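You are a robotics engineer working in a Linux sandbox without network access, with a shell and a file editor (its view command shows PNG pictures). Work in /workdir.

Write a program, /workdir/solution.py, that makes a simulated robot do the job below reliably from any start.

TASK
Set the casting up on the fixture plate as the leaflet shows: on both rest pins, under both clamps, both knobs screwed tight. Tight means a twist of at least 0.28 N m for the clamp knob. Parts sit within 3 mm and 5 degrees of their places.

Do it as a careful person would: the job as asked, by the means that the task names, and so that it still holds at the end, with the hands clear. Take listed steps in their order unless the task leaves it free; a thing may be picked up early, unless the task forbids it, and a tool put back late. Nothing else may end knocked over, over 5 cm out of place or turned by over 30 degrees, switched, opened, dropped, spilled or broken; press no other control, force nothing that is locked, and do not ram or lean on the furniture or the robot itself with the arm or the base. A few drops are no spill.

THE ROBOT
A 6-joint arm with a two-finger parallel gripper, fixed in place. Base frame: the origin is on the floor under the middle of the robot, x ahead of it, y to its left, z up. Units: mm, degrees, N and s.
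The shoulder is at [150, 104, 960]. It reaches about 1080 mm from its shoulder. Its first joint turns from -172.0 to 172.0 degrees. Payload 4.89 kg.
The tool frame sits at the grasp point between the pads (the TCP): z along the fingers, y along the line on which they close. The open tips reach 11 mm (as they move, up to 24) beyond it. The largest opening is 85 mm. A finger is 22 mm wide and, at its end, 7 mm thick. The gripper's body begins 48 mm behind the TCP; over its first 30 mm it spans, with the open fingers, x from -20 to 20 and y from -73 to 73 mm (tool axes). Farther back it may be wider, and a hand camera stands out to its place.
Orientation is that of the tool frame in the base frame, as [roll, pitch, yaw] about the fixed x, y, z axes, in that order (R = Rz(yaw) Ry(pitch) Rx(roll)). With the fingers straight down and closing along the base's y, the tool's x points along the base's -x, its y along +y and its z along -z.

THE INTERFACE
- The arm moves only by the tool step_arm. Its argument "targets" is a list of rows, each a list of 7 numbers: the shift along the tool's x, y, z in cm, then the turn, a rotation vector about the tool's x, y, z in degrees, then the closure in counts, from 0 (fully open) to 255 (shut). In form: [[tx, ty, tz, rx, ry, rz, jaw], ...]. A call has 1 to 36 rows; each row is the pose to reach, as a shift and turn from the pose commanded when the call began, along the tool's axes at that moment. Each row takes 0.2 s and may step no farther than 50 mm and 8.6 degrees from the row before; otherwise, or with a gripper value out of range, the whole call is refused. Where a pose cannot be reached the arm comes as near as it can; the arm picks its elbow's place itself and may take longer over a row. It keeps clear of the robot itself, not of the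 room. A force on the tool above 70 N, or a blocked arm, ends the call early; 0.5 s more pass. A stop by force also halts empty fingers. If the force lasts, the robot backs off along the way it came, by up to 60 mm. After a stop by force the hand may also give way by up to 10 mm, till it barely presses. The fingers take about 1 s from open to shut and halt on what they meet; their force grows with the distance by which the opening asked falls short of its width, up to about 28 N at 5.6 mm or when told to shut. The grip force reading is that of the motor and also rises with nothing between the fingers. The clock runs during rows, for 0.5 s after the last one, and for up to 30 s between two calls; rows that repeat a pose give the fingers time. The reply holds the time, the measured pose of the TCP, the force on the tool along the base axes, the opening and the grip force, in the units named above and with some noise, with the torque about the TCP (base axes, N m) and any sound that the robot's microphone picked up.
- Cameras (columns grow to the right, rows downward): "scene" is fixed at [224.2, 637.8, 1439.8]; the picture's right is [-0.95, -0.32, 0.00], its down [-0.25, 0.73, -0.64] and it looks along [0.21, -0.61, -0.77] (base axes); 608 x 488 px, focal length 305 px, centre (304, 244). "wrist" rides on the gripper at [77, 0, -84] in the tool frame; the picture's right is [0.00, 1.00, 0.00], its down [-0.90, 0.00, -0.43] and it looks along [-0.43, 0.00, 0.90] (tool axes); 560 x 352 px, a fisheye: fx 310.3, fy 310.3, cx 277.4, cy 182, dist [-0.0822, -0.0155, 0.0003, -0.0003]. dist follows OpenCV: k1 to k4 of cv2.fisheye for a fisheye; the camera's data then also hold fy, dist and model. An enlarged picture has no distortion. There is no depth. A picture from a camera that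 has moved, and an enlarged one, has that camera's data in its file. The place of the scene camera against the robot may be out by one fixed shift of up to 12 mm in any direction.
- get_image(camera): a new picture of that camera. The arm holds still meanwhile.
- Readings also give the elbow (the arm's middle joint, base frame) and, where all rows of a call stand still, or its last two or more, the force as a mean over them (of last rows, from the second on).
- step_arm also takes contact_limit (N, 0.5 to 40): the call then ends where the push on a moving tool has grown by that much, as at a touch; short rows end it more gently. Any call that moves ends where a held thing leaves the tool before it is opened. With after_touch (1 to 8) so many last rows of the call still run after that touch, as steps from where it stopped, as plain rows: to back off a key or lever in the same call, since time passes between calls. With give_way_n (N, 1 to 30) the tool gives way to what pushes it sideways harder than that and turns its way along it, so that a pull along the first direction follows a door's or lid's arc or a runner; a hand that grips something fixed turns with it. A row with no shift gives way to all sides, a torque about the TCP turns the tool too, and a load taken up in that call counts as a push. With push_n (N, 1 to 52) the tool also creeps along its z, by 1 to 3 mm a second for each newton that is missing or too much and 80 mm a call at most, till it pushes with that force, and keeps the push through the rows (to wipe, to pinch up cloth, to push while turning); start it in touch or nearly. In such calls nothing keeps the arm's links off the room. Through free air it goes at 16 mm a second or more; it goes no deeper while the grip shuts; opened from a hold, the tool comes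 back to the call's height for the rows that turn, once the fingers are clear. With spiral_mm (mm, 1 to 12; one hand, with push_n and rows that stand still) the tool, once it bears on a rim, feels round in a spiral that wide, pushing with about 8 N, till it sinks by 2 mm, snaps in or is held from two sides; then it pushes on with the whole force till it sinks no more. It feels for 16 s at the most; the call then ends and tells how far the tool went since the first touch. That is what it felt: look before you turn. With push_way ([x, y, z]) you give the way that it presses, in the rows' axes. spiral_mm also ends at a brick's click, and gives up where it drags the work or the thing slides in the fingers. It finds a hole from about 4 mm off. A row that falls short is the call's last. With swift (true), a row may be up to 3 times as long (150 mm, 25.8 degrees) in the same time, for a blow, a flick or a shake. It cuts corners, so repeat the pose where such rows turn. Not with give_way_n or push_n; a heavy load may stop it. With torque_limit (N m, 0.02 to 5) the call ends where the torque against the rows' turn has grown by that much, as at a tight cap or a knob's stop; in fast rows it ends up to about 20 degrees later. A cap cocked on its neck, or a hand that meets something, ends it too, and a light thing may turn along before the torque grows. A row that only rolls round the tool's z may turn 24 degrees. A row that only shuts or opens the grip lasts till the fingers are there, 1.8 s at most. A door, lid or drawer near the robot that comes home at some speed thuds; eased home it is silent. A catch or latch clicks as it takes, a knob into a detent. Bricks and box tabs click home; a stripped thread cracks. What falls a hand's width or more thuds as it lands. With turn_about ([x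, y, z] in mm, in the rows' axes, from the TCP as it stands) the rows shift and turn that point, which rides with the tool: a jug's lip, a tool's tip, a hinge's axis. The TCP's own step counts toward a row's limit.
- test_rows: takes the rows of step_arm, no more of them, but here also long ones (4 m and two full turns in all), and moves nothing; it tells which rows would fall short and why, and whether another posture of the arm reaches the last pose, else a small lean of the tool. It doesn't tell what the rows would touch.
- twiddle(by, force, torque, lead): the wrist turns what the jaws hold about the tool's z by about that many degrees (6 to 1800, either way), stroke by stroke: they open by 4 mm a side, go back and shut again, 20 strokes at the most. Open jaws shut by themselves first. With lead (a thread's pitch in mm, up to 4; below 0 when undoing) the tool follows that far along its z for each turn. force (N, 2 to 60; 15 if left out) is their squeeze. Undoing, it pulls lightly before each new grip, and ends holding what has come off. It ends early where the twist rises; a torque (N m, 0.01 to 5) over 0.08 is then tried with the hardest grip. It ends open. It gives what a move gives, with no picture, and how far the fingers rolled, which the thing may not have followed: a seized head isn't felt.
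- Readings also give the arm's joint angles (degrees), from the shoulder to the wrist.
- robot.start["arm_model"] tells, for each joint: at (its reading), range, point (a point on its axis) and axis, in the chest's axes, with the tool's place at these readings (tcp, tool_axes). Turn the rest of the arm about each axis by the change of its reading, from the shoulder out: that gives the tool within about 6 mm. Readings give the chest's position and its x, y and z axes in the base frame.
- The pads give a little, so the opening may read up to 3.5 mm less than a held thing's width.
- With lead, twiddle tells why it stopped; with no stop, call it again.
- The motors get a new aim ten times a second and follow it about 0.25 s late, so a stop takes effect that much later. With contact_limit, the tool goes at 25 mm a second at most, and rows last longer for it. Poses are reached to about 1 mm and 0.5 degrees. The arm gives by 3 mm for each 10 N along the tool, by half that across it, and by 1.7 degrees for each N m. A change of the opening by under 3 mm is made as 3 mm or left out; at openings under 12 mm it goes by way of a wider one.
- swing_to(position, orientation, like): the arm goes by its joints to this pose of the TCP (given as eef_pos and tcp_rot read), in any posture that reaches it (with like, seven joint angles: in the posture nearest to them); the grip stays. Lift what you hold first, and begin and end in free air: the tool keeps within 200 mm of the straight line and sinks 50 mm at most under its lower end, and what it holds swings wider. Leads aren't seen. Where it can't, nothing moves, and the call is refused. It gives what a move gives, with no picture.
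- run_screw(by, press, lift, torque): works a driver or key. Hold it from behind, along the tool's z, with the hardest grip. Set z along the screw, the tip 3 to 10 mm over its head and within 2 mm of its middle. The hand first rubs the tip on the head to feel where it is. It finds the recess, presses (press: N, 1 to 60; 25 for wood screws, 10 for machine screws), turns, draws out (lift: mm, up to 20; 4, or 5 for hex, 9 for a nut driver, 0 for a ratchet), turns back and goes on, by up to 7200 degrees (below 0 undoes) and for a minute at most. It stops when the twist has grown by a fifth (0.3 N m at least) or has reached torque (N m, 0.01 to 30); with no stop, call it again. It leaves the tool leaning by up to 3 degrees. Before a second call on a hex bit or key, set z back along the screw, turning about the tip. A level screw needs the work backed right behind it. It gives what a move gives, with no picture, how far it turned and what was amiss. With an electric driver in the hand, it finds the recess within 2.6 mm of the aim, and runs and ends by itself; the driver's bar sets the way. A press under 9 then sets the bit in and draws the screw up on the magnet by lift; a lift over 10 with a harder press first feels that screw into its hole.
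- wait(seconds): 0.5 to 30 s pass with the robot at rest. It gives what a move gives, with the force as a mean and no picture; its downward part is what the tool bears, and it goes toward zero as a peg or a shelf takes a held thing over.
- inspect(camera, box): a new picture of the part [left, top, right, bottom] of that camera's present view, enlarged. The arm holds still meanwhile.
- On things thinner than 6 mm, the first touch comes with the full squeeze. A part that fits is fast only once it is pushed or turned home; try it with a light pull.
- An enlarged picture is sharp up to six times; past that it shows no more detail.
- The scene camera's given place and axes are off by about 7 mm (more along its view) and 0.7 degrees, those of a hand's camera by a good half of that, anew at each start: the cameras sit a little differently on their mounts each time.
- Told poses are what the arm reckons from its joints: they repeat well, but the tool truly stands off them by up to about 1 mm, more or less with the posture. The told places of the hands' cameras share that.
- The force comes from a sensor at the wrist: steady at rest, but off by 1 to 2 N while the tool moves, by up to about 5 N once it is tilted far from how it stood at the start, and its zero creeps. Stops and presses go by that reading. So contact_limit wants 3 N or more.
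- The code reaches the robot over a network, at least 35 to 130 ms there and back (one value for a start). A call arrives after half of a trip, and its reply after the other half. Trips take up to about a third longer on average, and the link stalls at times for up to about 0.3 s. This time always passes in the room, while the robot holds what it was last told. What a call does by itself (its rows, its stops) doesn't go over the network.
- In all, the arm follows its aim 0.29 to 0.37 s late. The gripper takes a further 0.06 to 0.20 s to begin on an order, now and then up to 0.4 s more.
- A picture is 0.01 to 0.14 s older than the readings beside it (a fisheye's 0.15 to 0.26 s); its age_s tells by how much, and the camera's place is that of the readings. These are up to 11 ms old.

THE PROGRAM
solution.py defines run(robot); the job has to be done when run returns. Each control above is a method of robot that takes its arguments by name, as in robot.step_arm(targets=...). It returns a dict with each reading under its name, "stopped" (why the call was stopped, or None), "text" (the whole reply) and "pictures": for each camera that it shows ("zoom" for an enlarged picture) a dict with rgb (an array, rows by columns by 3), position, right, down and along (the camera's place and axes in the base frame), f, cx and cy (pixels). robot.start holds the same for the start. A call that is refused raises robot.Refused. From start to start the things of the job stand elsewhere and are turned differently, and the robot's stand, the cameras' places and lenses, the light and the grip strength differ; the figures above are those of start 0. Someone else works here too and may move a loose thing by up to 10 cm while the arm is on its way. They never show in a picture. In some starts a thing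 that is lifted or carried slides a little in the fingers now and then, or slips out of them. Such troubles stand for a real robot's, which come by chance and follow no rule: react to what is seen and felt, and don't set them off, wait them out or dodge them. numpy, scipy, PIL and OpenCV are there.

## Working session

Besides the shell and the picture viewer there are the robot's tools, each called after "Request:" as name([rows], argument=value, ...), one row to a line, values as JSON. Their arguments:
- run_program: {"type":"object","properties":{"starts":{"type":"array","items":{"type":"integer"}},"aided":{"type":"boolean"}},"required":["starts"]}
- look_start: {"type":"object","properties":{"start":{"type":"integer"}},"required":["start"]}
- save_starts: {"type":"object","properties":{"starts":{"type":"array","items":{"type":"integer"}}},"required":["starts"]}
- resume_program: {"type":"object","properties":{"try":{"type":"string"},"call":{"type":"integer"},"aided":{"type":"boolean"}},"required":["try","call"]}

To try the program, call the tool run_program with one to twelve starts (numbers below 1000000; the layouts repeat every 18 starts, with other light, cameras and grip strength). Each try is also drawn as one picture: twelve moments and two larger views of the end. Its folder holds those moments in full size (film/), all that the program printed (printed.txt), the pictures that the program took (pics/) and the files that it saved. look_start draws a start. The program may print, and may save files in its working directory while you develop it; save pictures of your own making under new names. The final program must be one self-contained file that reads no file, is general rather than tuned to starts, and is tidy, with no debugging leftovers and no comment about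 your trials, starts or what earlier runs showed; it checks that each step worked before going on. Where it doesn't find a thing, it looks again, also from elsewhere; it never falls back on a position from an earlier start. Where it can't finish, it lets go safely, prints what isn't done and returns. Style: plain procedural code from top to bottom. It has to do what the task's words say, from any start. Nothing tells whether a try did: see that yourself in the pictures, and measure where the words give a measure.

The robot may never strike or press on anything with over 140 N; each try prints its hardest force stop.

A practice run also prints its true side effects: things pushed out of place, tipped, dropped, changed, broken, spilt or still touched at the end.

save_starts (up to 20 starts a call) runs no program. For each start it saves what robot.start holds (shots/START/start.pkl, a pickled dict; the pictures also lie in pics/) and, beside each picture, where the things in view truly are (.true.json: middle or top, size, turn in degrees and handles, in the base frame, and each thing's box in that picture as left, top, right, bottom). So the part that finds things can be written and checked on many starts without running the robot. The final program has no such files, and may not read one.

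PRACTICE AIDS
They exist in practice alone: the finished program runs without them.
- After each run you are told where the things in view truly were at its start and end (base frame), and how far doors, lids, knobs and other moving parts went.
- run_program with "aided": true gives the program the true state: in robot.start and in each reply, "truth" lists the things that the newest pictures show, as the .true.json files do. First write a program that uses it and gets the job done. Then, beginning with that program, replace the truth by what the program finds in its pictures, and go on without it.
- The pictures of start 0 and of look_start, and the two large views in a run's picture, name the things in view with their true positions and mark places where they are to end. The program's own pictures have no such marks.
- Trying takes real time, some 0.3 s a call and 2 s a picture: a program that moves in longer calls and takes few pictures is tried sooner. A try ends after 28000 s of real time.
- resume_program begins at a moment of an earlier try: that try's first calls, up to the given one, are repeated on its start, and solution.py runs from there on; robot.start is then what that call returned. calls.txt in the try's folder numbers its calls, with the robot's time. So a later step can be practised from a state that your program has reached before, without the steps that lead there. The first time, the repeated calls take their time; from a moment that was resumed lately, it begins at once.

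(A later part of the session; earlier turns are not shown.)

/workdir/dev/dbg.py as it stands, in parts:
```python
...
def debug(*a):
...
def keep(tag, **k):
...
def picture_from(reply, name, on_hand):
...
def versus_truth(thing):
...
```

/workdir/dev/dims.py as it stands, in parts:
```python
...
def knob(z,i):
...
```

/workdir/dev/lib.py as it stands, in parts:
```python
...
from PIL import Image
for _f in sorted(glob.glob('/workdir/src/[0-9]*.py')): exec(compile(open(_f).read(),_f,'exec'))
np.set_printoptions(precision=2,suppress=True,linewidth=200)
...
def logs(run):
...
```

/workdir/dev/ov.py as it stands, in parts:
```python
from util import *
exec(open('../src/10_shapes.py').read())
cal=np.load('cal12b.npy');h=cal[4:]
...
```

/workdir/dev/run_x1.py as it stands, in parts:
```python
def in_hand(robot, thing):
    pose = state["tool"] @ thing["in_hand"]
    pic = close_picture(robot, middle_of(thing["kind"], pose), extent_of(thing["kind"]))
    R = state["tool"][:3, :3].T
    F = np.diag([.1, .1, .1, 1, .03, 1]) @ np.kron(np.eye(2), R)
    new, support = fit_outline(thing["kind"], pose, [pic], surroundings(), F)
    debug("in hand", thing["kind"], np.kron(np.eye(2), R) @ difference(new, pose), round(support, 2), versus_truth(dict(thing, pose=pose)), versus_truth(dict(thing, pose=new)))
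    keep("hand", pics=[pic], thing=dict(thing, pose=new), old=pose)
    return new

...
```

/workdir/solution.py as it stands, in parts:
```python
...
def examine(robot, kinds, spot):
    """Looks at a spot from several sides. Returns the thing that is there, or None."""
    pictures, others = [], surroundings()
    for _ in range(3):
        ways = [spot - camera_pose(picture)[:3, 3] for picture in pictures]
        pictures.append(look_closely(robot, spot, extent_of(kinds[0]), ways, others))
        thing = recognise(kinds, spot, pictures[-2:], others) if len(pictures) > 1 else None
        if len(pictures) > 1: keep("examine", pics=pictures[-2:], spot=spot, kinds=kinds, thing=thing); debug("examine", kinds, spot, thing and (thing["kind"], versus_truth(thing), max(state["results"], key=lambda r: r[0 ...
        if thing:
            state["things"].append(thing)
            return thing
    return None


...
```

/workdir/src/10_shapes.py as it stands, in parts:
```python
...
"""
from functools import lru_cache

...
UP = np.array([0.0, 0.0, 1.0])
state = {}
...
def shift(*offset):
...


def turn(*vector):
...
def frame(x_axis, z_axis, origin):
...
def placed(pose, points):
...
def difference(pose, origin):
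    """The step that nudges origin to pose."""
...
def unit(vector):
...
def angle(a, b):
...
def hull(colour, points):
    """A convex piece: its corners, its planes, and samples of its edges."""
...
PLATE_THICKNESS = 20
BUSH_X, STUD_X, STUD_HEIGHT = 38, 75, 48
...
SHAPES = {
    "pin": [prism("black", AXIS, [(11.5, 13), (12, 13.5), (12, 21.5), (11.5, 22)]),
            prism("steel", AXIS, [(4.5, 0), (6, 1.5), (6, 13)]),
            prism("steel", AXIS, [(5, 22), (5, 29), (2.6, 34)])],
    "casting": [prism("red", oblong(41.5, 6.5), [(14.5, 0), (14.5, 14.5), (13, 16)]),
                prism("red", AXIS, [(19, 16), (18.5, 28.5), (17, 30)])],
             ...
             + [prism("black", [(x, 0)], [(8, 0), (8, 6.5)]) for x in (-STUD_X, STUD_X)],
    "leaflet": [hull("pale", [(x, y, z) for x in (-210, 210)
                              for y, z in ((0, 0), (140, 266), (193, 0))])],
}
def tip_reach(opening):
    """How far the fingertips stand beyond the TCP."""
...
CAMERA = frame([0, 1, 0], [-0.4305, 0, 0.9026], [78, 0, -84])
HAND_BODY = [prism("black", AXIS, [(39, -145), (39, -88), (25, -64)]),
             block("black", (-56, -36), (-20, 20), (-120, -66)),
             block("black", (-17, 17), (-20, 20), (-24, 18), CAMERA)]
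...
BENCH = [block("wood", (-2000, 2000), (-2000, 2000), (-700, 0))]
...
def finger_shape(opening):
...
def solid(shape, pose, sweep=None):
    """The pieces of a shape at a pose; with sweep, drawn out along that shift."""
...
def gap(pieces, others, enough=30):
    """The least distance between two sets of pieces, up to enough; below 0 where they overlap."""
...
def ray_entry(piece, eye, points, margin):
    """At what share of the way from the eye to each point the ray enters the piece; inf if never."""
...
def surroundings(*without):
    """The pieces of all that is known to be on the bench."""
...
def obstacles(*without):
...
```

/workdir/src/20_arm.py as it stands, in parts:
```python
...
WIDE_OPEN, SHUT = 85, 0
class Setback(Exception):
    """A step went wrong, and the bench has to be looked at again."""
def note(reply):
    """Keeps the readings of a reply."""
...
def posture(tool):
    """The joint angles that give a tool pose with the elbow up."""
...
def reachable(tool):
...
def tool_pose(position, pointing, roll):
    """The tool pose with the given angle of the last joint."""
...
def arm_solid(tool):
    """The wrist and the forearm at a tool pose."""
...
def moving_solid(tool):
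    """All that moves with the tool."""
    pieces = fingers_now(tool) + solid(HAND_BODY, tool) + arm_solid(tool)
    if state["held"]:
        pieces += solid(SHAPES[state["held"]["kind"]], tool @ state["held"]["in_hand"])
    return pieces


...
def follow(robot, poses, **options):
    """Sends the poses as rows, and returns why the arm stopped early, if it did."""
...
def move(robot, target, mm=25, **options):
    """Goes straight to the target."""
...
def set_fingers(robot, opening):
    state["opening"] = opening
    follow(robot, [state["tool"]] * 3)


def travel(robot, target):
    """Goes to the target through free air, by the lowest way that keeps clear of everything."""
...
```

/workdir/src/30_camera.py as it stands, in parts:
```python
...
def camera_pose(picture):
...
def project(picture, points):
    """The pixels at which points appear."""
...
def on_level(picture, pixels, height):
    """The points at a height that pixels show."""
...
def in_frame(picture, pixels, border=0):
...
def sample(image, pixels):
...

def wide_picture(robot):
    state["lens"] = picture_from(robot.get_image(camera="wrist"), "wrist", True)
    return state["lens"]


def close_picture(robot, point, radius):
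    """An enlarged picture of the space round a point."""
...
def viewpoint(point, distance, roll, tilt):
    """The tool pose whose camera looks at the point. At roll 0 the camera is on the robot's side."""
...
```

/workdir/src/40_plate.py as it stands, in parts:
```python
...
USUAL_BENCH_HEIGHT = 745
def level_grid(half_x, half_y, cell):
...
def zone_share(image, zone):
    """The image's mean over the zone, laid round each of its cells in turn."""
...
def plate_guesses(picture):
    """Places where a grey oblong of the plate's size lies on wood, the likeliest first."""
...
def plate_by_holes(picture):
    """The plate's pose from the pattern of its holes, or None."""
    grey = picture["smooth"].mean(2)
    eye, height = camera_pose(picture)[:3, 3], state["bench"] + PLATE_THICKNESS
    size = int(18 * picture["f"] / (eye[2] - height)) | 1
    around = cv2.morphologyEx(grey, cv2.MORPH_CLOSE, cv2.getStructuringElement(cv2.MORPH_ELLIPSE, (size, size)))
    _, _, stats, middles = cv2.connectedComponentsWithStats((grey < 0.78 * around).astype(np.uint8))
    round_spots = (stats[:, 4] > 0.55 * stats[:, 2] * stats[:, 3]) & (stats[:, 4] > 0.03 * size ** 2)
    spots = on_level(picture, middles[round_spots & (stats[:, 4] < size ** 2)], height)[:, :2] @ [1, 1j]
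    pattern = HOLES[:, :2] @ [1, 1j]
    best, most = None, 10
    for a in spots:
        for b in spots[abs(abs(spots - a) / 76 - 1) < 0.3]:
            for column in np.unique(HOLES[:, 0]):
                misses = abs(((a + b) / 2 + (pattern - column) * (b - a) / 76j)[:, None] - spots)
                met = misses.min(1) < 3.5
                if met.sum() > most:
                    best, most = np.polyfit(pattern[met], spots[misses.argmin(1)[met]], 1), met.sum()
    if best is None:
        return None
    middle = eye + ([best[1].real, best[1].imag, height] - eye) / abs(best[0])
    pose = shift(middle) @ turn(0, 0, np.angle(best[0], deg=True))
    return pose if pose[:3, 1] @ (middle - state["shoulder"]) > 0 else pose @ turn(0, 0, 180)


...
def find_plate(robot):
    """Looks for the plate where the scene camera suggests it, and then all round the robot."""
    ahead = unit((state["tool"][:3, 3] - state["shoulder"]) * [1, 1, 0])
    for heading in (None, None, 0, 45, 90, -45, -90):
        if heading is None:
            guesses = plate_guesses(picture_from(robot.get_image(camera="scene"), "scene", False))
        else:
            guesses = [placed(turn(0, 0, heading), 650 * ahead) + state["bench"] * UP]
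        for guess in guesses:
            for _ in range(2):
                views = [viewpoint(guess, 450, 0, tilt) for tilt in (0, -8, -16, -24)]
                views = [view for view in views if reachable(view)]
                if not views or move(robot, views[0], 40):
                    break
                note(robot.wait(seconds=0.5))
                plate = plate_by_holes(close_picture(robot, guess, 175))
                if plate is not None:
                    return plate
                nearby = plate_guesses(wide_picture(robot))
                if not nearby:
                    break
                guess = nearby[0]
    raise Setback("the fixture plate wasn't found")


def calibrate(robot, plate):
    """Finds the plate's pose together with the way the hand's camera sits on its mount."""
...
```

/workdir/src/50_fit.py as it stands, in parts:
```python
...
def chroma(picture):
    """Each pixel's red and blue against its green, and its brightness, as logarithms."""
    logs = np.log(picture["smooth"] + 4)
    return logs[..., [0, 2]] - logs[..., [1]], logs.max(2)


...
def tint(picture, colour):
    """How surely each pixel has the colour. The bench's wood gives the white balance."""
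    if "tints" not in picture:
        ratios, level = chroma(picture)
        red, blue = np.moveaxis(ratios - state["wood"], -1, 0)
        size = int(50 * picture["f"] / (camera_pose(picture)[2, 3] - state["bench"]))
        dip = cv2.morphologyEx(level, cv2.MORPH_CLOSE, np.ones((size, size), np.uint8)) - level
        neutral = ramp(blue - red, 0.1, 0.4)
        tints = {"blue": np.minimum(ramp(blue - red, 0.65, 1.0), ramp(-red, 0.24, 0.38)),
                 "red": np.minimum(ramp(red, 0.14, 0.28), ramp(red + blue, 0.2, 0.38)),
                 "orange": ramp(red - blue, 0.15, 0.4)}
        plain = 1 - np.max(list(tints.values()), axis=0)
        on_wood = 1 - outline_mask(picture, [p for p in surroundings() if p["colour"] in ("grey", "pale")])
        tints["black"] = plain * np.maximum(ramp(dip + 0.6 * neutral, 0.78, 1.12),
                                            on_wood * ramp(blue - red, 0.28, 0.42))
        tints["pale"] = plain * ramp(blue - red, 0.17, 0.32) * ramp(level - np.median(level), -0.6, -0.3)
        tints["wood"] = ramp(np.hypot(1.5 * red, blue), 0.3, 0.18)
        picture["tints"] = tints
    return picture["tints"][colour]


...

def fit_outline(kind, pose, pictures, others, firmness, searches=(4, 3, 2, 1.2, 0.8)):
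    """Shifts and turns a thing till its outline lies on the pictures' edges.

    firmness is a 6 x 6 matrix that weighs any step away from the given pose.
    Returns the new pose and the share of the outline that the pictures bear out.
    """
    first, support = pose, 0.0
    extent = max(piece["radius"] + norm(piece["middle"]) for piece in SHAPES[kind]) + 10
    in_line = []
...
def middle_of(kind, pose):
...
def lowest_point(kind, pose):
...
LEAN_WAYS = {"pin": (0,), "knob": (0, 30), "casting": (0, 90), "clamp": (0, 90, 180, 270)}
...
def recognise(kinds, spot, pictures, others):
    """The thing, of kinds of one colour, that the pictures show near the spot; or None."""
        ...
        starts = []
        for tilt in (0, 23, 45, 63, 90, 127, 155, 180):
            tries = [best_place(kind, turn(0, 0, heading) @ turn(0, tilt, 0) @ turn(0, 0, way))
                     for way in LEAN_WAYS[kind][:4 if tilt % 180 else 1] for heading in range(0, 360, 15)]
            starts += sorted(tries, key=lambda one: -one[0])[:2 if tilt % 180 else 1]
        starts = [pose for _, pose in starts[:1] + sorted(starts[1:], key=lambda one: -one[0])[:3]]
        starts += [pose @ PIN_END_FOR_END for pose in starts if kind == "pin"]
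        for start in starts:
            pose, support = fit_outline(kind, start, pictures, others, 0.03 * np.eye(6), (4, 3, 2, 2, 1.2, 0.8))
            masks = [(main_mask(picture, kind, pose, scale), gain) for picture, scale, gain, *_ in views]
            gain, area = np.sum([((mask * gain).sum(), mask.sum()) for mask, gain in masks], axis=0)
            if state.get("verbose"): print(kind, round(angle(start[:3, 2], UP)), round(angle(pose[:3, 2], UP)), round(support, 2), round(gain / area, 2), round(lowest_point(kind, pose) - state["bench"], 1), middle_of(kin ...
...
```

View /workdir/dev/a.png

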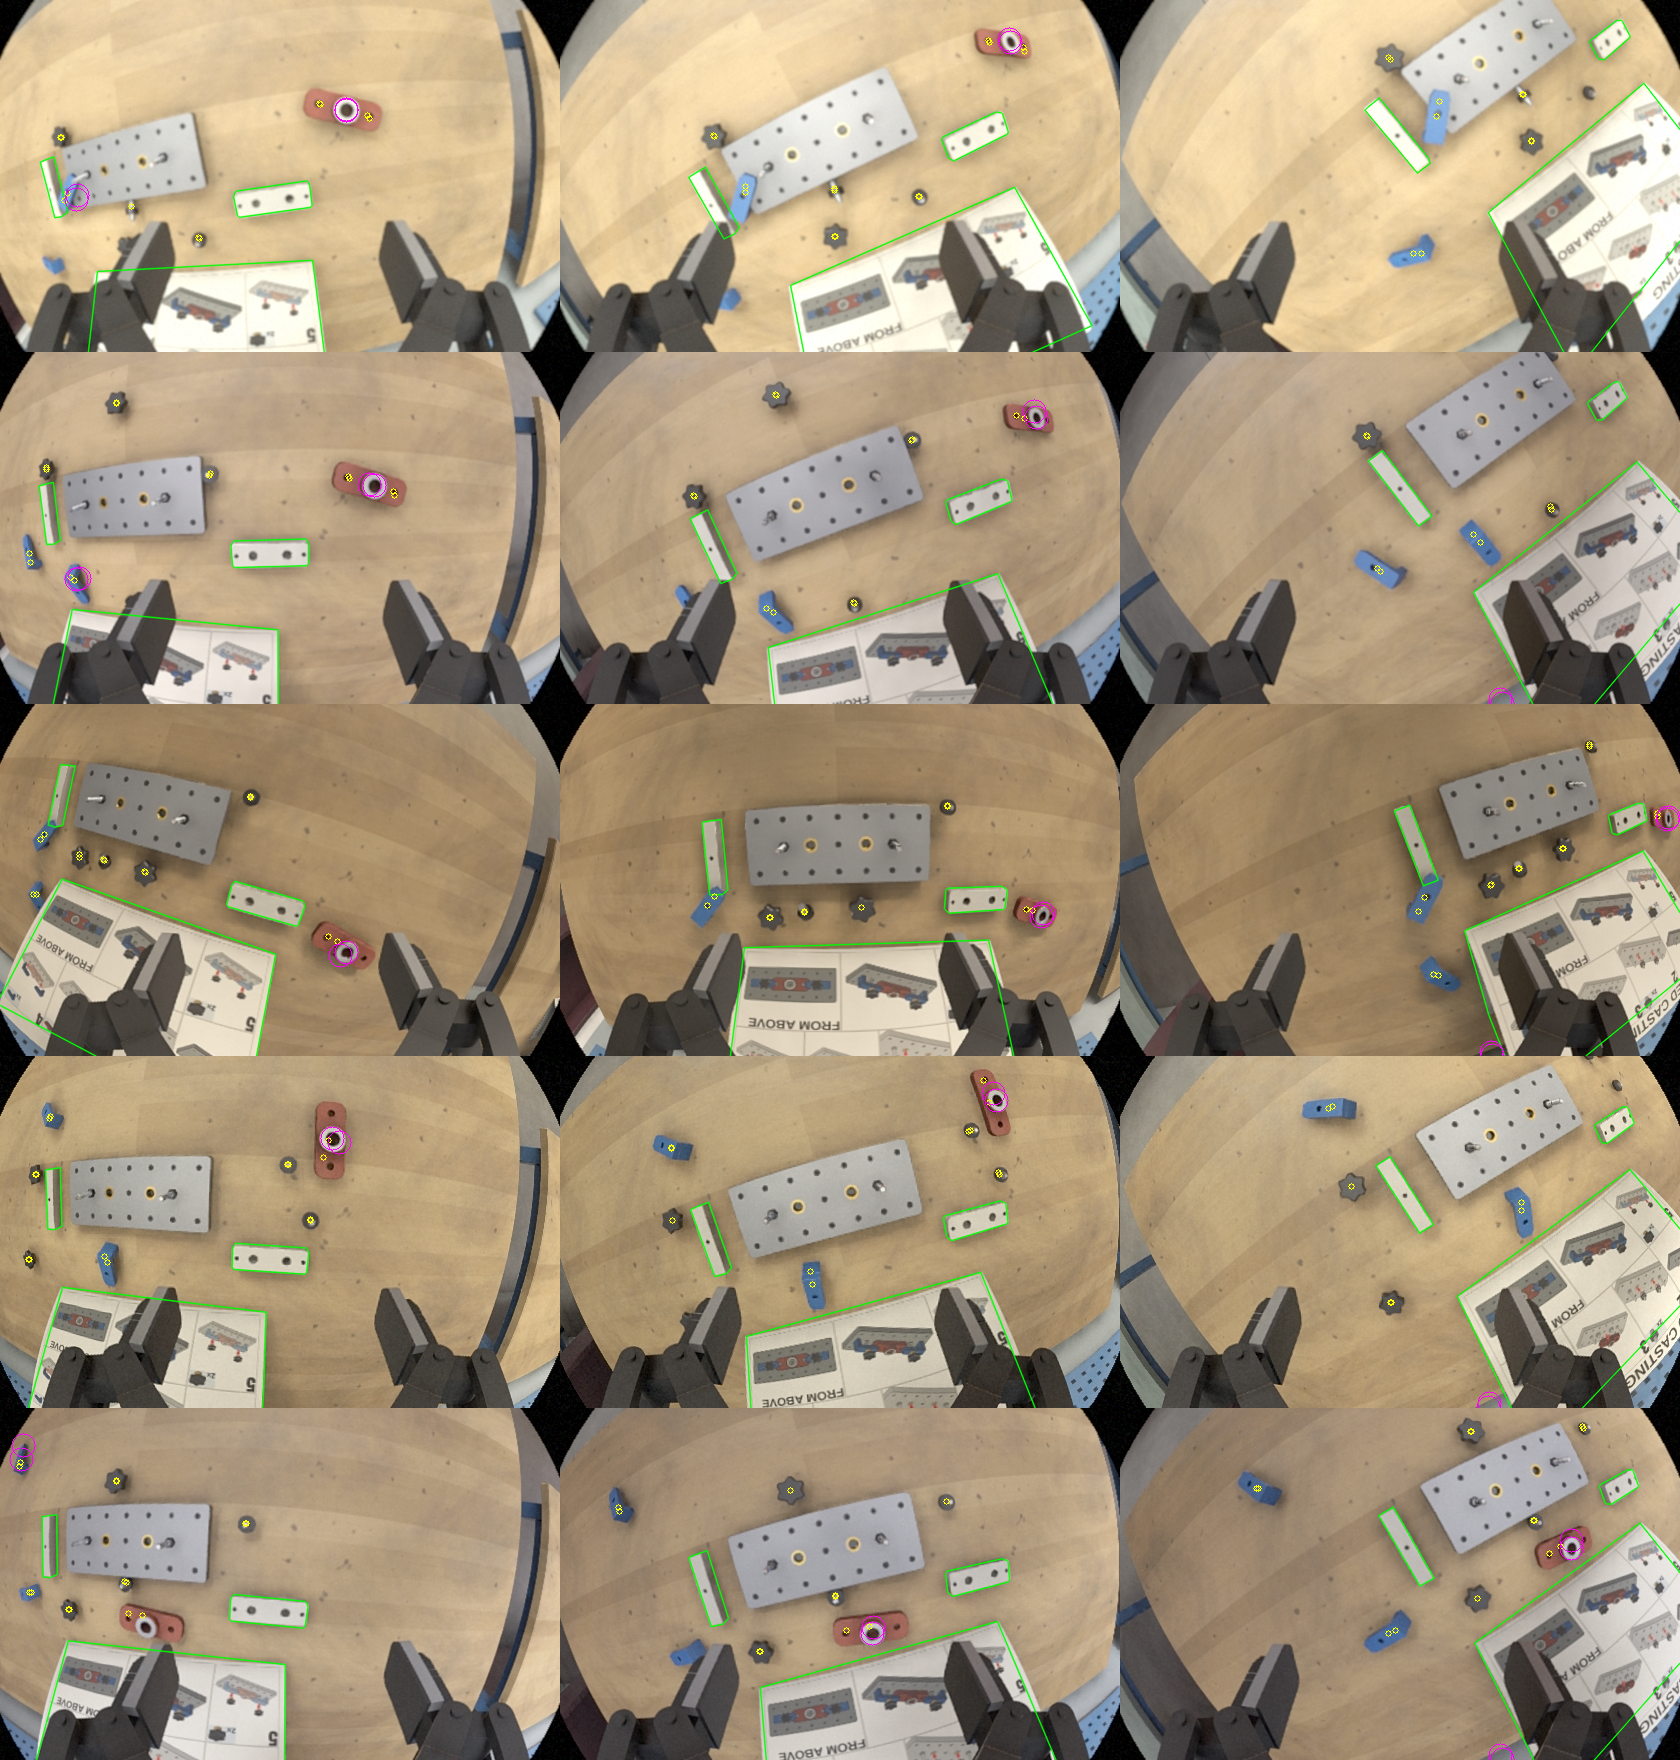

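```bash
cd /workdir; cat > src/60_look.py <<'E'
# ------------------------------------------------------- looking for things

# The steps of the leaflet, in their order: a name, the kind of part, and its pose on the plate.
PLACES = [("first rest pin", "pin", shift(-BUSH_X, 0, -13)),
          ("second rest pin", "pin", shift(BUSH_X, 0, -13)),
          ("casting", "casting", shift(0, 0, 9)),
          ("first clamp", "clamp", shift(-STUD_X, 0, 0)),
          ("second clamp", "clamp", shift(STUD_X, 0, 0) @ turn(0, 0, 180)),
          ("first knob", "knob", shift(-STUD_X, 0, 37)),
          ("second knob", "knob", shift(STUD_X, 0, 37))]
KINDS_BY_COLOUR = {"red": ("casting",), "blue": ("clamp",), "black": ("pin", "knob")}
FLAT_ON_BENCH = np.diag([0.05, 0.05, 100, 100, 100, 0.05])

# Rounds of wide pictures: the hand's roll, and the points looked at, in the plate's frame.
SURVEY_ROUNDS = [(0, [(-230, 50), (0, -20), (230, 50)]),
                 (0, [(330, 220), (260, -130), (0, 90), (-260, -130), (-330, 220)]),
                 (70, [(-420, 20), (-120, 60), (0, -220), (120, 60), (420, 20)]),
                 (-70, [(200, 120), (0, 0), (-200, 120)])]


def plate_pose():
    return state["things"][0]["pose"]


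def parts(*kinds):
    return [thing for thing in state["things"] if thing["kind"] in (kinds or LEAN_WAYS)]


def forget(thing):
    state["things"] = [other for other in state["things"] if other is not thing]


def misplacement(thing, place):
    """How far a part is off a place: sideways, upward, and in degrees."""
    off = inv(plate_pose() @ place) @ thing["pose"]
    twist = angle(off[:3, 0], np.array([1.0, 0, 0]))
    twist = {"clamp": twist, "casting": min(twist, 180 - twist)}.get(thing["kind"], 0)
    step = middle_of(thing["kind"], off) - middle_of(thing["kind"], np.eye(4))
    return norm(step[:2]), step[2], max(angle(off[:3, 2], UP), twist)


def place_of(thing):
    """The name of the place in which a part sits, or None. A knob may still be high on its stud."""
    for name, kind, place in PLACES:
        aside, above, degrees = misplacement(thing, place)
        highest, steepest = (9.5, 8) if kind == "knob" and not thing.get("tight") else (2.2, 4.2)
        if kind == thing["kind"] and aside < 2.2 and -2.2 < above < highest and degrees < steepest:
            return name
    return None


def occupant(name):
    return next((thing for thing in parts() if place_of(thing) == name), None)


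def picture_of(robot, kind, spot):
    return close_picture(robot, spot, 75 if kind == "casting" else 54)


def look_closely(robot, kind, spot, earlier, others):
    """An enlarged picture of a spot, with a free line of sight and from a new direction."""
    ring = spot + [(x, y, 0) for x in (-12, 0, 12) for y in (-12, 0, 12)]
    near = [piece for piece in others if norm(piece["middle"] - spot) < piece["radius"] + 100]
    old_eyes = [camera_pose(picture)[:3, 3] for picture in earlier]

    def drawback(view):
        eye = (view @ CAMERA)[:3, 3]
        hidden = sum(np.mean(ray_entry(piece, eye, ring, 0) < 1) for piece in near)
        sameness = sum(max(0, 45 - angle(eye - spot, old - spot)) for old in old_eyes)
        return (300 * hidden + 10 * sameness + 4 * max(0, angle(eye - spot, UP) - 30) + norm(eye - spot)
                + 0.5 * norm(difference(view, state["tool"])[3:]))

    views = [viewpoint(spot, distance, roll, tilt) for distance in (230, 280, 360)
             for roll in range(-150, 151, 30) for tilt in (-35, -20, -5, 10, 25)]
    everything = obstacles()
    for view in sorted(filter(reachable, views), key=drawback):
        if gap(moving_solid(view), everything) >= 30 and view[2, 3] > state["bench"] + 100:
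            travel(robot, view)
            return picture_of(robot, kind, spot)
    return None


def examine(robot, kinds, spot):
    """Looks at a spot from several sides, and notes the part that is there."""
    pictures, others = [], surroundings()
    for _ in range(3):
        pictures.append(look_closely(robot, kinds[0], spot, pictures, others))
        if pictures[-1] is None:
            return
        thing = recognise(kinds, spot, pictures[-2:], others) if len(pictures) > 1 else None
        if len(pictures) > 1: keep("examine", pics=pictures[-2:], spot=spot, kinds=kinds, thing=thing); debug("examine", kinds[0], placed(inv(plate_pose()), spot).round(), thing and (thing["kind"], versus_truth(thing), round(float(max(state["results"], key=lambda r: r[0])[1]), 2)))  # DEBUG
        if thing:
            state["things"].append(thing)
            return


def check_seat(robot, thing):
    """Measures a fitted part from two sides. It is forgotten if it doesn't sit in its place."""
    kind, pictures, others = thing["kind"], [], surroundings(thing)
    set_fingers(robot, WIDE_OPEN)
    for _ in range(2):
        pictures += filter(None, [look_closely(robot, kind, middle_of(kind, thing["pose"]), pictures, others)])
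    fits = [fit_outline(kind, thing["pose"] @ turn(0, 0, spin), pictures, others, 0.3 * np.eye(6), searches)
            for spin in ((0, 15, 30, 45) if kind == "knob" else (0,)) for searches in (NARROW, BROAD)]
    thing["pose"], support = max(fits, key=lambda fit: fit[1])
    keep("seated", pics=pictures, thing=thing); debug("seat", kind, place_of(thing), round(support, 2), np.array(min((misplacement(thing, p) for _, k, p in PLACES if k == kind))), versus_truth(thing))  # DEBUG
    seated = support > 0.6 and place_of(thing) is not None
    if not seated:
        forget(thing)
    return seated


def unhidden(picture, points, pieces, margin):
    """Whether the line of sight through each point misses all the pieces."""
    eye = camera_pose(picture)[:3, 3]
    return np.all([np.isinf(ray_entry(piece, eye, points, margin)) for piece in pieces], axis=0)


def find_furniture(pictures):
    """Notes the leaflet and the two pale racks, as far as the pictures show them."""
    bench, grid = plate_pose() @ shift(0, 0, -PLATE_THICKNESS), level_grid(480, 360, 4)
    for kind, height, half_x, half_y in (("leaflet", 0, 210, 30), ("rack", 15, 55, 18), ("bar", 25, 55, 11)):
        if parts(kind):
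            continue
        points, known = placed(bench, grid + height * UP).reshape(-1, 3), surroundings()
        pale, weight = 0, 1e-3
        for picture in pictures:
            pixels, steepness = project(picture, points), unit(camera_pose(picture)[:3, 3] - points)[:, 2]
            seen = in_frame(picture, pixels) & unhidden(picture, points, known + picture["fingers"], 3)
            trust = (seen * steepness ** 4).reshape(grid.shape[:2])
            pale += trust * (2 * sample(tint(picture, "pale"), pixels.reshape(*trust.shape, 2)) - 1)
            weight += trust
        matches, middle = [], half_y if kind == "leaflet" else 0
        for heading in range(-45, 46, 3) if kind == "leaflet" else range(0, 180, 6):
            x, y, _ = np.moveaxis(placed(turn(0, 0, -heading), level_grid(half_x + 40, half_x + 40, 4)), -1, 0)
            outside = np.maximum(abs(x) - half_x, abs(y - middle) - half_y)
            border = (abs(outside - 10) < 7) & (y < (middle or np.inf))
            scores = zone_share(pale / weight, outside < 0) - zone_share(pale / weight, border)
            matches.append((scores.max(), heading, scores.argmax()))
        score, heading, cell = max(matches)
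        if score > 0.9:
            pose = bench @ shift(grid.reshape(-1, 3)[cell]) @ turn(0, 0, heading)
            pose, _ = fit_outline(kind, pose, pictures, known, FLAT_ON_BENCH, (8, 5, 3, 2))
            state["things"].append({"kind": kind, "pose": pose})
        debug(kind, round(float(score), 2), score > 0.9 and difference(inv(plate_pose()) @ pose, np.eye(4))[[0, 1, 5]])  # DEBUG


def bench_share(picture, spot):
    """How much of the ground round a spot shows as wood or known things; the unseen counts half."""
    ring = np.array([placed(turn(0, 0, way), [radius, 0, 0]) for way in range(0, 360, 10) for radius in (45, 70)])
    ring += [*spot[:2], state["bench"]]
    pixels = project(picture, ring)
    seen = in_frame(picture, pixels) & unhidden(picture, ring, picture["fingers"], 3)
    wood = sample(tint(picture, "wood"), pixels[None])[0] > 0.5
    return np.where(seen, wood | ~unhidden(picture, ring, surroundings(), 3), 0.5).mean()


def strange_spots(picture, colour):
    """Spots at which the picture shows a colour that nothing known explains, each with a doubt."""
    eye, (slab, *known) = camera_pose(picture)[:3, 3], surroundings()
    pixels = np.argwhere(tint(picture, colour) > 0.5)[:, ::-1]
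    points = on_level(picture, pixels, state["bench"])
    ground = eye[2] + (state["bench"] - eye[2]) * np.minimum(ray_entry(slab, eye, points, 0), 1)
    known = [piece for piece in known if colour == "black" or piece["colour"] in (colour, "printed")]
    strange = unhidden(picture, points, known + picture["fingers"], 3)
    if colour == "black":
        strange &= abs(ground - slab["middle"][2]) > PLATE_THICKNESS / 2 - 0.1
    pixels, ground = pixels[strange], ground[strange]
    mask = np.zeros(picture["smooth"].shape[:2], np.uint8)
    mask[pixels[:, 1], pixels[:, 0]] = 1
    mask = cv2.morphologyEx(mask, cv2.MORPH_CLOSE, disc(35 if colour == "red" else 3))
    labels = cv2.connectedComponents(mask)[1][pixels[:, 1], pixels[:, 0]]
    depths = cv2.distanceTransform(mask, cv2.DIST_L2, 3)[pixels[:, 1], pixels[:, 0]]
    spots = []
    for own in (labels == label for label in np.unique(labels)):
        base = ground[own].mean()
        for height in (17, 48) if base > state["bench"] + 10 else (17,):
            for doubt, pixel in ((height, pixels[own].mean(0)), (height + 60, pixels[own][depths[own].argmax()])):
                spot = on_level(picture, pixel, base + height)
                size, slant = norm(spot - eye) / picture["f"], angle(eye - spot, UP)
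                if (220 < own.sum() * size ** 2 < 6000 and depths[own].max() * size > 5 and slant < 55
                        and in_frame(picture, pixel, 14) and bench_share(picture, spot) > 0.6):
                    spots.append((doubt + slant + 30 * (not in_frame(picture, pixels[own], 1).all()), spot))
    return spots


def lacking(*kinds):
    return any(len(parts(kind)) < sum(kind == wanted for _, wanted, _ in PLACES) for kind in kinds)


def survey(robot):
    """Finds out afresh where everything on the bench is."""
    set_fingers(robot, WIDE_OPEN)
    for number, (roll, points) in enumerate(SURVEY_ROUNDS):
        pictures = []
        for x, y in points:
            point = placed(plate_pose(), [x, y, -PLATE_THICKNESS])
            views = [viewpoint(point, 450, roll, tilt) for tilt in range(10, -30, -5)]
            for view in [view for view in views if reachable(view) and gap(moving_solid(view), obstacles()) >= 30][:1]:
                travel(robot, view)
                pictures.append(wide_picture(robot))
        keep("wide", pics=pictures)  # DEBUG
        if number == 0:
            grid = placed(plate_pose(), level_grid(350, 160, 10) - PLATE_THICKNESS * UP)
            seen = [(picture, project(picture, grid)) for picture in pictures]
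            state["wood"] = np.median(np.concatenate([sample(chroma(picture)[0], pixels)[in_frame(picture, pixels)]
                                                      for picture, pixels in seen]), axis=0)
            state["things"] = parts("plate") + [thing for thing in parts() if place_of(thing)]
            state["overview"] = pictures
        find_furniture(pictures)
        if number == 0:
            for thing in parts("casting", "clamp", "knob") or parts("pin"):
                check_seat(robot, thing)
        for colour, kinds in KINDS_BY_COLOUR.items():
            tried = []
            while lacking(*kinds) and len(tried) < 8:
                spots = [(doubt, spot) for picture in pictures for doubt, spot in strange_spots(picture, colour)
                         if all(norm(spot - other) > 15 for other in tried)]
                if not spots:
                    break
                tried.append(min(spots, key=lambda one: one[0])[1])
                examine(robot, kinds, tried[-1])
        if not lacking(*LEAN_WAYS):
            return


E
cat > src/70_grip.py <<'E'
# ------------------------------------------------------------ planning grips

ALL_ROUND = range(0, 360, 15)

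# Where the pads may take a part: a drawback, the point between them, how far the tips
# reach past it, the width there, and the turns of the hand about the part's axis.
HOLDS = {
    "pin": [(0, (0, 0, 17.5), 3, 24, ALL_ROUND)],
    "knob": [(0, (0, 0, 20), 9, 36, range(0, 360, 60)), (30, (0, 0, 20), 3, 36, range(0, 360, 60)),
             (60, (0, 0, 20), -1.5, 36, range(0, 360, 60)), (90, (0, 0, 20), 5, 40, range(30, 360, 60))],
    "casting": [(0, (0, 0, 9), 6, 42, (0, 180)), (40, (0, 0, 23), 5, 37, ALL_ROUND),
                (70, (0, 0, 24), 2, 37, ALL_ROUND)],
    "clamp": [(abs(x + 8), (x, 0, 31), 7, 26, (0, 180)) for x in (-8, -18, 2, -28)]
             + [(90, (-3, 0, 31), 6, 70, (90, 270))],
}

# The ways a part can rest on the bench, the handiest first: its tilt, and the sides that it tilts to.
RESTS = {"pin": [(0, [0]), (63, ALL_ROUND)],
         "knob": [(0, [0]), (57, range(30, 360, 60)), (90, range(0, 360, 30))],
         "casting": [(0, [0]), (90, [90, 270])],
         "clamp": [(23, [0]), (90, [180])]}
SPINS_IN_PLACE = {"pin": range(0, 360, 30), "knob": range(0, 360, 30), "casting": (0, 180), "clamp": (0,)}
APPROACH = 45
STEEPEST_LEAN = 60
FIRST_TURN = 200
ROOMS_WANTED = (3.9, 2.4, 1.2)


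@lru_cache(maxsize=None)
def grips(kind):
    """Each way to hold a part, with the tool's pose in the part's frame."""
    return [{"drawback": drawback + 5 * abs(aside), "width": width,
             "tool": (shift(point) @ turn(0, 0, spin) @ turn(0, pitch, 0)
                      @ shift(aside, 0, depth - tip_reach(width)))}
            for drawback, point, depth, width, spins in HOLDS[kind]
            for spin in spins for pitch in np.arange(0, 360, 11.25) for aside in (0, -3, 3, -6, 6)]


def lean_of(tool):
    return angle(tool[:3, 2], -UP)


def room_for_hand(kind, pose, grip, others):
    """The room that the hand has at a grip and on its way there, and the opening that gives most."""
    tool, width = pose @ grip["tool"], grip["width"]
    back = -APPROACH * tool[:3, 2]
    best = -1, WIDE_OPEN
    if (reachable(tool) and reachable(shift(back) @ tool) and reachable(shift(30 * UP) @ tool)
            and gap(solid(finger_shape(width), tool), others, 0.8) >= 0.8
            and gap(solid(HAND_BODY, tool, back) + arm_solid(tool), others, 10) >= 10):
        for play in (6, 4, 2.5):
            fingers = finger_shape(width + 2 * play)
            if play > best[0] and gap(solid(fingers, tool), others, 0.8) >= 0.8:
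                room = min(gap(solid(fingers, tool @ shift(0, 0, -3), back), others, play),
                           gap(solid(fingers, tool, back), solid(SHAPES[kind], pose), play) + 0.3)
                best = max(best, (room, width + 2 * play))
    return best


def grips_from_above(thing):
    """The grips that come from above, with more drawback the more they lean or resemble a failed one."""
    found = []
    for grip in grips(thing["kind"]):
        tool = thing["pose"] @ grip["tool"]
        if lean_of(tool) < STEEPEST_LEAN and reachable(tool):
            failures = sum(norm(difference(tool, failed)) < 35 for failed in state["failed grips"])
            found.append(dict(grip, drawback=grip["drawback"] + lean_of(tool) ** 2 / 40 + 100 * failures
                              + abs(posture(tool)[6]) / 15))
    return found


def first_with_room(thing, choices):
    """Of choices (drawback, grip, poses to bring the part to), the best for which the hand has room."""
    kind, others, rooms = thing["kind"], obstacles(thing), {}

    def room(pose, grip):
        key = (pose @ grip["tool"]).round(2).tobytes(), grip["width"]
        if key not in rooms:
            rooms[key] = room_for_hand(kind, pose, grip, others)
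        return rooms[key]

    for wanted in ROOMS_WANTED:
        for _, grip, goals in sorted(choices, key=lambda choice: choice[0]):
            for goal in goals if room(thing["pose"], grip)[0] >= wanted else ():
                if room(goal, grip)[0] >= wanted:
                    debug("plan", kind, "drawback", round(_), "width", grip["width"], "leans", round(lean_of(thing["pose"] @ grip["tool"])), round(lean_of(goal @ grip["tool"])), "rooms", np.array(room(thing["pose"], grip)), np.array(room(goal, grip)), "to", placed(inv(plate_pose()), goal[:3, 3]).round(), round(angle(goal[:3, 2], UP)))  # DEBUG
                    return {"thing": thing, "grip": grip, "goal": goal,
                            "opening before": room(thing["pose"], grip)[1], "opening after": room(goal, grip)[1]}
    return None


def plan_fitting(thing, place):
    """A plan to bring a part to its place with one grip, or None."""
    kind, choices = thing["kind"], []
    goals = [plate_pose() @ place @ turn(0, 0, spin) for spin in SPINS_IN_PLACE[kind]]
    best_roll, leeway, steepest = {"knob": (-FIRST_TURN / 2, 55, 1), "pin": (0, 170, 1)}.get(kind, (0, 170, 35))
    for grip in grips_from_above(thing):
        lean = lean_of(goals[0] @ grip["tool"])
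        for goal in goals if lean < steepest else ():
            off = abs(posture(goal @ grip["tool"])[6] - best_roll)
            if off < leeway:
                choices.append((grip["drawback"] + lean + off / 15, grip, [goal]))
    return first_with_room(thing, choices)


def free_spots(thing):
    """Bare spots on the bench within easy reach, the best first."""
    others = surroundings(thing)
    spots = placed(plate_pose(), level_grid(360, 220, 30).reshape(-1, 3) - PLATE_THICKNESS * UP)
    rated = [(gap(solid(SHAPES["pin"][:1], shift(spot)), others, 90)
              - max(0, abs(norm((spot - state["shoulder"])[:2]) - 600) - 80) / 3, spot) for spot in spots]
    found = []
    for merit, spot in sorted(rated, key=lambda one: -one[0]):
        if (len(found) < 3 and merit > 20 and all(norm(spot - other) > 80 for other in found)
                and max(bench_share(picture, spot) for picture in state["overview"]) > 0.93):
            found.append(spot)
    return found


def resting_poses(thing, tilt, side, spots):
    """Poses in which a part rests on the bench at the spots, clear of all else."""
    kind, others, poses = thing["kind"], surroundings(thing), []
    for spot in spots:
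        for heading in range(0, 360, 30):
            pose = turn(0, 0, heading) @ turn(0, tilt, 0) @ turn(0, 0, -side)
            pose = shift(spot - [*middle_of(kind, pose)[:2], lowest_point(kind, pose)]) @ pose
            if gap(solid(SHAPES[kind], pose), others) >= 25:
                poses.append(pose)
    return poses


def plan_setting_down(thing):
    """A plan to bring a part to a free spot, as near to upright as one grip can turn it; or None."""
    spots, candidates = free_spots(thing), grips_from_above(thing)
    bench = solid(BENCH, shift(0, 0, state["bench"]))
    for tilt, sides in RESTS[thing["kind"]]:
        choices = []
        for goals in filter(None, (resting_poses(thing, tilt, side, spots) for side in sides)):
            for grip in candidates:
                tool = goals[0] @ grip["tool"]
                if (abs(tool[2, 1]) < 0.45 and lean_of(tool) < STEEPEST_LEAN
                        and gap(solid(finger_shape(grip["width"]), tool), bench, 1) >= 1):
                    facing = np.array(goals)[:, :3, :3] @ (grip["tool"][:3, 0] - 2 * grip["tool"][:3, 2])
                    order = np.argsort((facing * unit(np.array(goals)[:, :3, 3] - state["shoulder"]))[:, :2].sum(1))
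                    choices.append((grip["drawback"] + lean_of(tool) ** 2 / 40 + 60 * abs(tool[2, 1]),
                                    grip, [goals[index] for index in order]))
        plan = first_with_room(thing, choices)
        if plan:
            return plan
    return None


E
cat > src/80_job.py <<'E'
# ---------------------------------------------------------- handling parts

# How high over its place a part first meets the bush, the pins or the stud.
ENTRY = {"pin": 13, "casting": 12, "clamp": 23, "knob": 11}
THREAD_PITCH = 1.25
THREAD_START = 8
TIGHT_TORQUE = 0.5


def holding():
    return state["held"] is not None and state["reply"]["grip_width"] > 6


def measure_in_hand(robot):
    """Looks how the held part sits between the fingers, since it may have slid."""
    thing, tool = state["held"], state["tool"]
    kind, pose = thing["kind"], tool @ thing["in hand"]
    if not holding():
        raise Setback(f"the {kind} slipped out of the fingers")
    pictures, others = [picture_of(robot, kind, middle_of(kind, pose))], surroundings()
    tool_axes = np.kron(np.eye(2), tool[:3, :3].T)
    pads = tool @ shift(0, 0, tip_reach(state["reply"]["grip_width"]) - 5)
    kept = fit_outline(kind, pose, pictures, others, np.diag([2, 1, 2, 3, 1, 3]) @ tool_axes, NARROW)
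    slid = [fit_outline(kind, pads @ shift(0, 0, slide) @ turn(0, swing, 0) @ inv(pads) @ pose, pictures, others,
                        np.diag([0.7, 1, 0.4, 3, 0.15, 3]) @ tool_axes)
            for slide in (0, 4, 9) for swing in (0, -15, 15)]
    new, support = max([(kept[0], kept[1] + 0.05)] + slid, key=lambda fit: fit[1])
    keep("hand", pics=pictures, thing=dict(thing, pose=new), old=pose); debug("in hand", kind, tool_axes @ difference(new, pose), round(kept[1], 2), round(max(s for _, s in slid), 2), versus_truth(dict(thing, pose=pose)), versus_truth(dict(thing, pose=new)))  # DEBUG
    if support > 0.55:
        thing["in hand"] = inv(tool) @ new
    return support > 0.55


def tool_for(goal, height):
    """The tool pose that holds the part at a height over a goal."""
    return shift(height * UP) @ goal @ inv(state["held"]["in hand"])


def height_over(goal):
    return (state["tool"] @ state["held"]["in hand"] - goal)[2, 3]


def pick_up(robot, plan):
    thing, grip = plan["thing"], plan["grip"]
    kind, pose = thing["kind"], thing["pose"]
    tool = pose @ grip["tool"]
    state["failed grips"].append(tool)
    set_fingers(robot, plan["opening before"])
    travel(robot, tool @ shift(0, 0, -APPROACH))
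    picture = picture_of(robot, kind, middle_of(kind, pose))
    seen, support = fit_outline(kind, pose, [picture], surroundings(thing), np.diag([0.3, 0.3, 5, 5, 5, 0.1]))
    keep("check", pics=[picture], thing=dict(thing, pose=seen)); debug("check", difference(seen, pose), round(support, 2), versus_truth(thing))  # DEBUG
    if support < 0.5 or norm(middle_of(kind, seen) - middle_of(kind, pose)) > 2:
        raise Setback(f"the {kind} is no longer where it was")
    if move(robot, tool, 4, contact_limit=6) and norm((state["tool"] - tool)[:3, 3]) > 2:
        raise Setback(f"the fingers met something on their way to the {kind}")
    short = (inv(state["tool"]) @ tool)[:3, 3] * [1, 0, 1]
    set_fingers(robot, SHUT)
    debug("shut", state["reply"]["grip_width"], short)  # DEBUG
    if abs(state["reply"]["grip_width"] - grip["width"] + 0.5) > 3.2:
        raise Setback(f"the fingers didn't close on the {kind}")
    forget(thing)
    state["held"] = {"kind": kind, "pose": pose, "in hand": shift(short) @ inv(grip["tool"])}
    stopped = move(robot, shift(30 * UP) @ state["tool"], 5, contact_limit=25)
    if stopped:
        raise Setback(stopped)
    state["failed grips"].pop()


def carry(robot, goal, height):
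    """Brings the held part over a goal, allowing for the way it now sits in the fingers."""
    measure_in_hand(robot)
    travel(robot, tool_for(goal, height + 18))
    for clearance in (12, 9, 8):
        if not measure_in_hand(robot):
            raise Setback("the part in the hand doesn't look as it should")
        target = tool_for(goal, height + clearance)
        settled = norm(difference(target, state["tool"])[[0, 1, 3, 4]]) < 2.5
        if not reachable(target) or lean_of(target) > STEEPEST_LEAN + 5:
            raise Setback("the part has turned too far in the fingers")
        stopped = move(robot, target, 5, contact_limit=10)
        if stopped:
            raise Setback(stopped)
        if settled:
            return


def let_go(robot, opening):
    """Opens the fingers and draws them back. Returns the part, as it was left."""
    thing = {"kind": state["held"]["kind"], "pose": state["tool"] @ state["held"]["in hand"]}
    set_fingers(robot, opening)
    state["held"] = None
    state["things"].append(thing)
    stopped = move(robot, state["tool"] @ shift(0, 0, -APPROACH), 5, contact_limit=15)
    if stopped:
        raise Setback(stopped)
    return thing


def set_down(robot, plan):
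    """Moves a part to a free spot, and looks how it has come to rest."""
    pick_up(robot, plan)
    carry(robot, plan["goal"], 0)
    move(robot, tool_for(plan["goal"], -1.2), 2, contact_limit=4)
    debug("down", height_over(plan["goal"]).round(2), state["reply"]["contact_force"], (state["reply"]["stopped"] or "")[:30])  # DEBUG
    thing = let_go(robot, plan["opening after"])
    set_fingers(robot, WIDE_OPEN)
    travel(robot, shift(40 * UP) @ state["tool"])
    forget(thing)
    examine(robot, (thing["kind"],), middle_of(thing["kind"], thing["pose"]))


def insert(robot, goal):
    """Lowers the held part into its place; where it lands on a rim, it feels for the way in."""
    kind = state["held"]["kind"]
    home = THREAD_START if kind == "knob" else 0
    for _ in range(3):
        carry(robot, goal, ENTRY[kind])
        move(robot, tool_for(goal, home - 1.5), 2.5, contact_limit=7)
        debug("in", difference(state["tool"] @ state["held"]["in hand"], goal), state["reply"]["contact_force"], (state["reply"]["stopped"] or "")[:30])  # DEBUG
        if holding() and height_over(goal) > max(ENTRY[kind] - 5, home + 1.5):
            down = (-state["tool"][2, :3]).tolist()
            follow(robot, [state["tool"]] * 3, push_n=9, push_way=down, spiral_mm=3.5)
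            debug("spiral", difference(state["tool"] @ state["held"]["in hand"], goal), state["reply"]["contact_force"], (state["reply"]["stopped"] or "")[:70])  # DEBUG
        if holding() and home + 1.5 < height_over(goal) < ENTRY[kind] - 2:
            move(robot, shift((home - 1 - height_over(goal)) * UP) @ state["tool"], 2, contact_limit=18)
            debug("push", difference(state["tool"] @ state["held"]["in hand"], goal), state["reply"]["contact_force"], (state["reply"]["stopped"] or "")[:30])  # DEBUG
        if not holding():
            raise Setback(f"the {kind} slipped out of the fingers")
        if height_over(goal) < home + (1.7 if kind == "knob" else 3):
            return
        move(robot, shift((ENTRY[kind] + 15 - height_over(goal)) * UP) @ state["tool"], 5, contact_limit=25)
    raise Setback(f"the {kind} didn't go in")


def start_thread(robot, goal):
    """Gives the held knob its first turn about the stud, with a light push."""
    on_stud = shift(goal[:3, 3])
    poses = [on_stud @ turn(0, 0, -degrees) @ inv(on_stud) @ state["tool"] for degrees in range(8, FIRST_TURN + 1, 8)]
    follow(robot, poses, push_n=4)
    debug("first turn", difference(state["tool"] @ state["held"]["in hand"], goal), state["reply"]["contact_force"], state["reply"]["torque"], state["reply"]["stopped"])  # DEBUG


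def fit_part(robot, kind, place):
    """Brings a loose part to its place; first it moves what is in the way, or stands the part up."""
    for _ in range(7):
        loose = [thing for thing in parts() if not place_of(thing)]
        wanted = [thing for thing in loose if thing["kind"] == kind]
        if not wanted:
            raise Setback(f"no loose {kind} was found")

        def near(pieces, distance):
            return [thing for thing in loose if gap(solid(SHAPES[thing["kind"]], thing["pose"]), pieces) < distance]

        way_in = solid(SHAPES[kind], plate_pose() @ place, 60 * UP)
        plans = (plan_fitting(thing, place) for thing in wanted if all(other is thing for other in near(way_in, 6)))
        plan = next(filter(None, plans), None)
        if plan:
            break
        own = [piece for thing in wanted for piece in solid(SHAPES[kind], thing["pose"])]
        plan = next(filter(None, map(plan_setting_down, near(way_in, 25) + wanted + near(own, 25))), None)
        if not plan:
            raise Setback(f"the hand can't get at the {kind}")
        set_down(robot, plan)
    else:
        raise Setback(f"no grip brings the {kind} to its place")
    pick_up(robot, plan)
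    insert(robot, plan["goal"])
    if kind == "knob":
        start_thread(robot, plan["goal"])
    if not check_seat(robot, let_go(robot, plan["opening after"])):
        raise Setback(f"the {kind} doesn't sit in its place")


def tighten(robot, knob, place):
    """Screws down a knob that is on its stud, till the twist rises."""
    seat = plate_pose() @ place
    height = max(0, misplacement(knob, place)[1])
    upright = frame(unit(knob["pose"][:3, 0] * [1, 1, 0]), -UP, seat[:3, 3] + (height + 9 + tip_reach(36)) * UP)
    tool = min((upright @ turn(0, 0, spin) for spin in range(0, 360, 60)), key=lambda pose: abs(posture(pose)[6]))
    set_fingers(robot, 52)
    travel(robot, tool @ shift(0, 0, -APPROACH))
    for _ in range(5):
        stopped = move(robot, tool, 4, contact_limit=8)
        if not stopped:
            stopped = note(robot.twiddle(by=900, force=20, torque=TIGHT_TORQUE, lead=THREAD_PITCH))["stopped"]
            sunk = min(height, state["reply"]["fingers rolled"] / 360 * THREAD_PITCH)
            debug("twiddle", state["reply"]["fingers rolled"], difference(state["tool"], tool), stopped)  # DEBUG
            height -= sunk
            knob["pose"] = shift(-sunk * UP) @ knob["pose"]
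            tool = tool_pose(tool[:3, 3] - sunk * UP, -UP, posture(state["tool"])[6])
        if stopped:
            break
    move(robot, state["tool"] @ shift(0, 0, -APPROACH), 5, contact_limit=15)
    knob["tight"] = "rose to the torque" in (stopped or "")
    if not knob["tight"] or not check_seat(robot, knob):
        raise Setback("the knob didn't screw down tight")


# ----------------------------------------------------------------- the job

def undone():
    """What is still to be done, in words."""
    things = [(name, kind, occupant(name)) for name, kind, _ in PLACES]
    return ([f"the {name} isn't in its place" for name, _, thing in things if not thing]
            + [f"the {name} isn't tight" for name, kind, thing in things
               if kind == "knob" and thing and not thing.get("tight")])


def do_job(robot):
    if not state["calibrated"]:
        state["things"] = [{"kind": "plate", "pose": find_plate(robot)}]
        state["bench"] = plate_pose()[2, 3] - PLATE_THICKNESS
        calibrate(robot, state["things"][0])
        state["calibrated"] = True
    survey(robot)
    for name, kind, place in PLACES:
        if not occupant(name):
            fit_part(robot, kind, place)
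        if kind == "knob" and not occupant(name).get("tight"):
            tighten(robot, occupant(name), place)
    if not all([check_seat(robot, thing) for thing in parts("casting", "clamp")]):
        raise Setback("a part has shifted")


def free_hand(robot):
    """Lowers what the hand still holds till it rests, lets go, and lifts the hand clear."""
    if holding():
        move(robot, shift(25 * UP) @ state["tool"], 5, contact_limit=20)
        for spot in free_spots(None):
            target = shift(spot + 110 * UP - state["tool"][:3, 3]) @ state["tool"]
            if reachable(target):
                with suppress(Setback):
                    travel(robot, target)
                    break
        move(robot, shift((state["bench"] - state["tool"][2, 3]) * UP) @ state["tool"], 3, contact_limit=4)
    state["held"] = None
    if state["opening"] == SHUT:
        set_fingers(robot, min(WIDE_OPEN, state["reply"]["grip_width"] + 10))
    if gap(moving_solid(state["tool"]), obstacles(), 60) < 60:
        move(robot, state["tool"] @ shift(0, 0, -APPROACH), 5, contact_limit=20)


def run(robot):
    start = robot.start
    state.update({"shoulder": np.add(start["chest position"], start["arm_model"]["point"][0]),
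                  "bench": USUAL_BENCH_HEIGHT, "mount": np.eye(4), "calibrated": False, "things": [],
                  "held": None, "opening": WIDE_OPEN, "failed grips": []})
    note(start)
    state["lens"] = picture_from(start, "wrist", True)
    for _ in range(14):
        try:
            do_job(robot)
            break
        except (Setback, robot.Refused) as setback:
            print("Setback:", setback)
            debug("SETBACK", setback)  # DEBUG
            with suppress(robot.Refused):
                free_hand(robot)
    print("Not done: " + "; ".join(undone()) if undone() else "The casting is clamped and both knobs are tight.")
E
python - <<'E'
def sub(p,*pairs):
    p='/workdir/src/'+p;s=open(p).read()
    for a,b in pairs:
        assert a in s,(p,a); s=s.replace(a,b)
    open(p,'w').write(s)
sub('10_shapes.py',('from functools','from contextlib import suppress\nfrom functools'),('"leaflet": [hull("pale"','"leaflet": [hull("printed"'),('                              for y, z in ((0, 0)','                                 for y, z in ((0, 0)'))
sub('20_arm.py',('"in_hand"','"in hand"'),('''    state["opening"] = opening
    follow(robot, [state["tool"]] * 3)''','''    if opening != state["opening"]:
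        state["opening"] = opening
        follow(robot, [state["tool"]] * 3)'''))
sub('30_camera.py',('def wide_picture','''def disc(size):
    return cv2.getStructuringElement(cv2.MORPH_ELLIPSE, (size, size))


def wide_picture'''))
sub('40_plate.py',('cv2.getStructuringElement(cv2.MORPH_ELLIPSE, (size, size))','disc(size)'),('for _ in range(2):','for _ in range(3):'),
('''                if plate is not None:
                    return plate
                nearby = plate_guesses(wide_picture(robot))''','''                if plate is not None and norm((plate[:3, 3] - guess)[:2]) < 45:
                    return plate
                nearby = plate_guesses(wide_picture(robot)) if plate is None else [plate[:3, 3]]'''))
sub('50_fit.py',('''        tints["wood"]''','''        tints["printed"] = tints["pale"]
        tints["wood"]'''),('p["colour"] in ("grey", "pale")','p["colour"] in ("grey", "pale", "printed")'),
('def fit_outline(kind, pose, pictures, others, firmness, searches=(4, 3, 2, 1.2, 0.8)):','''# How far from an outline an edge is looked for, round by round.
BROAD, NARROW = (4, 3, 2, 2, 1.2, 0.8), (1.6, 1.2, 0.8)


def fit_outline(kind, pose, pictures, others, firmness, searches=BROAD):'''),('0.03 * np.eye(6), (4, 3, 2, 2, 1.2, 0.8))','0.03 * np.eye(6))'),
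('return logs[..., [0, 2]] - logs[..., [1]], logs.max(2)','return logs[..., ::2] - logs[..., 1:2], logs.max(2)'))
E
cat > dev/build.sh <<'E'
#!/bin/bash
cd /workdir; cat src/[0-9]*.py dev/dbg.py "$@" > solution.py; python -c "import solution"
E
chmod +x dev/build.sh; dev/build.sh
```

```text
(no output)
```

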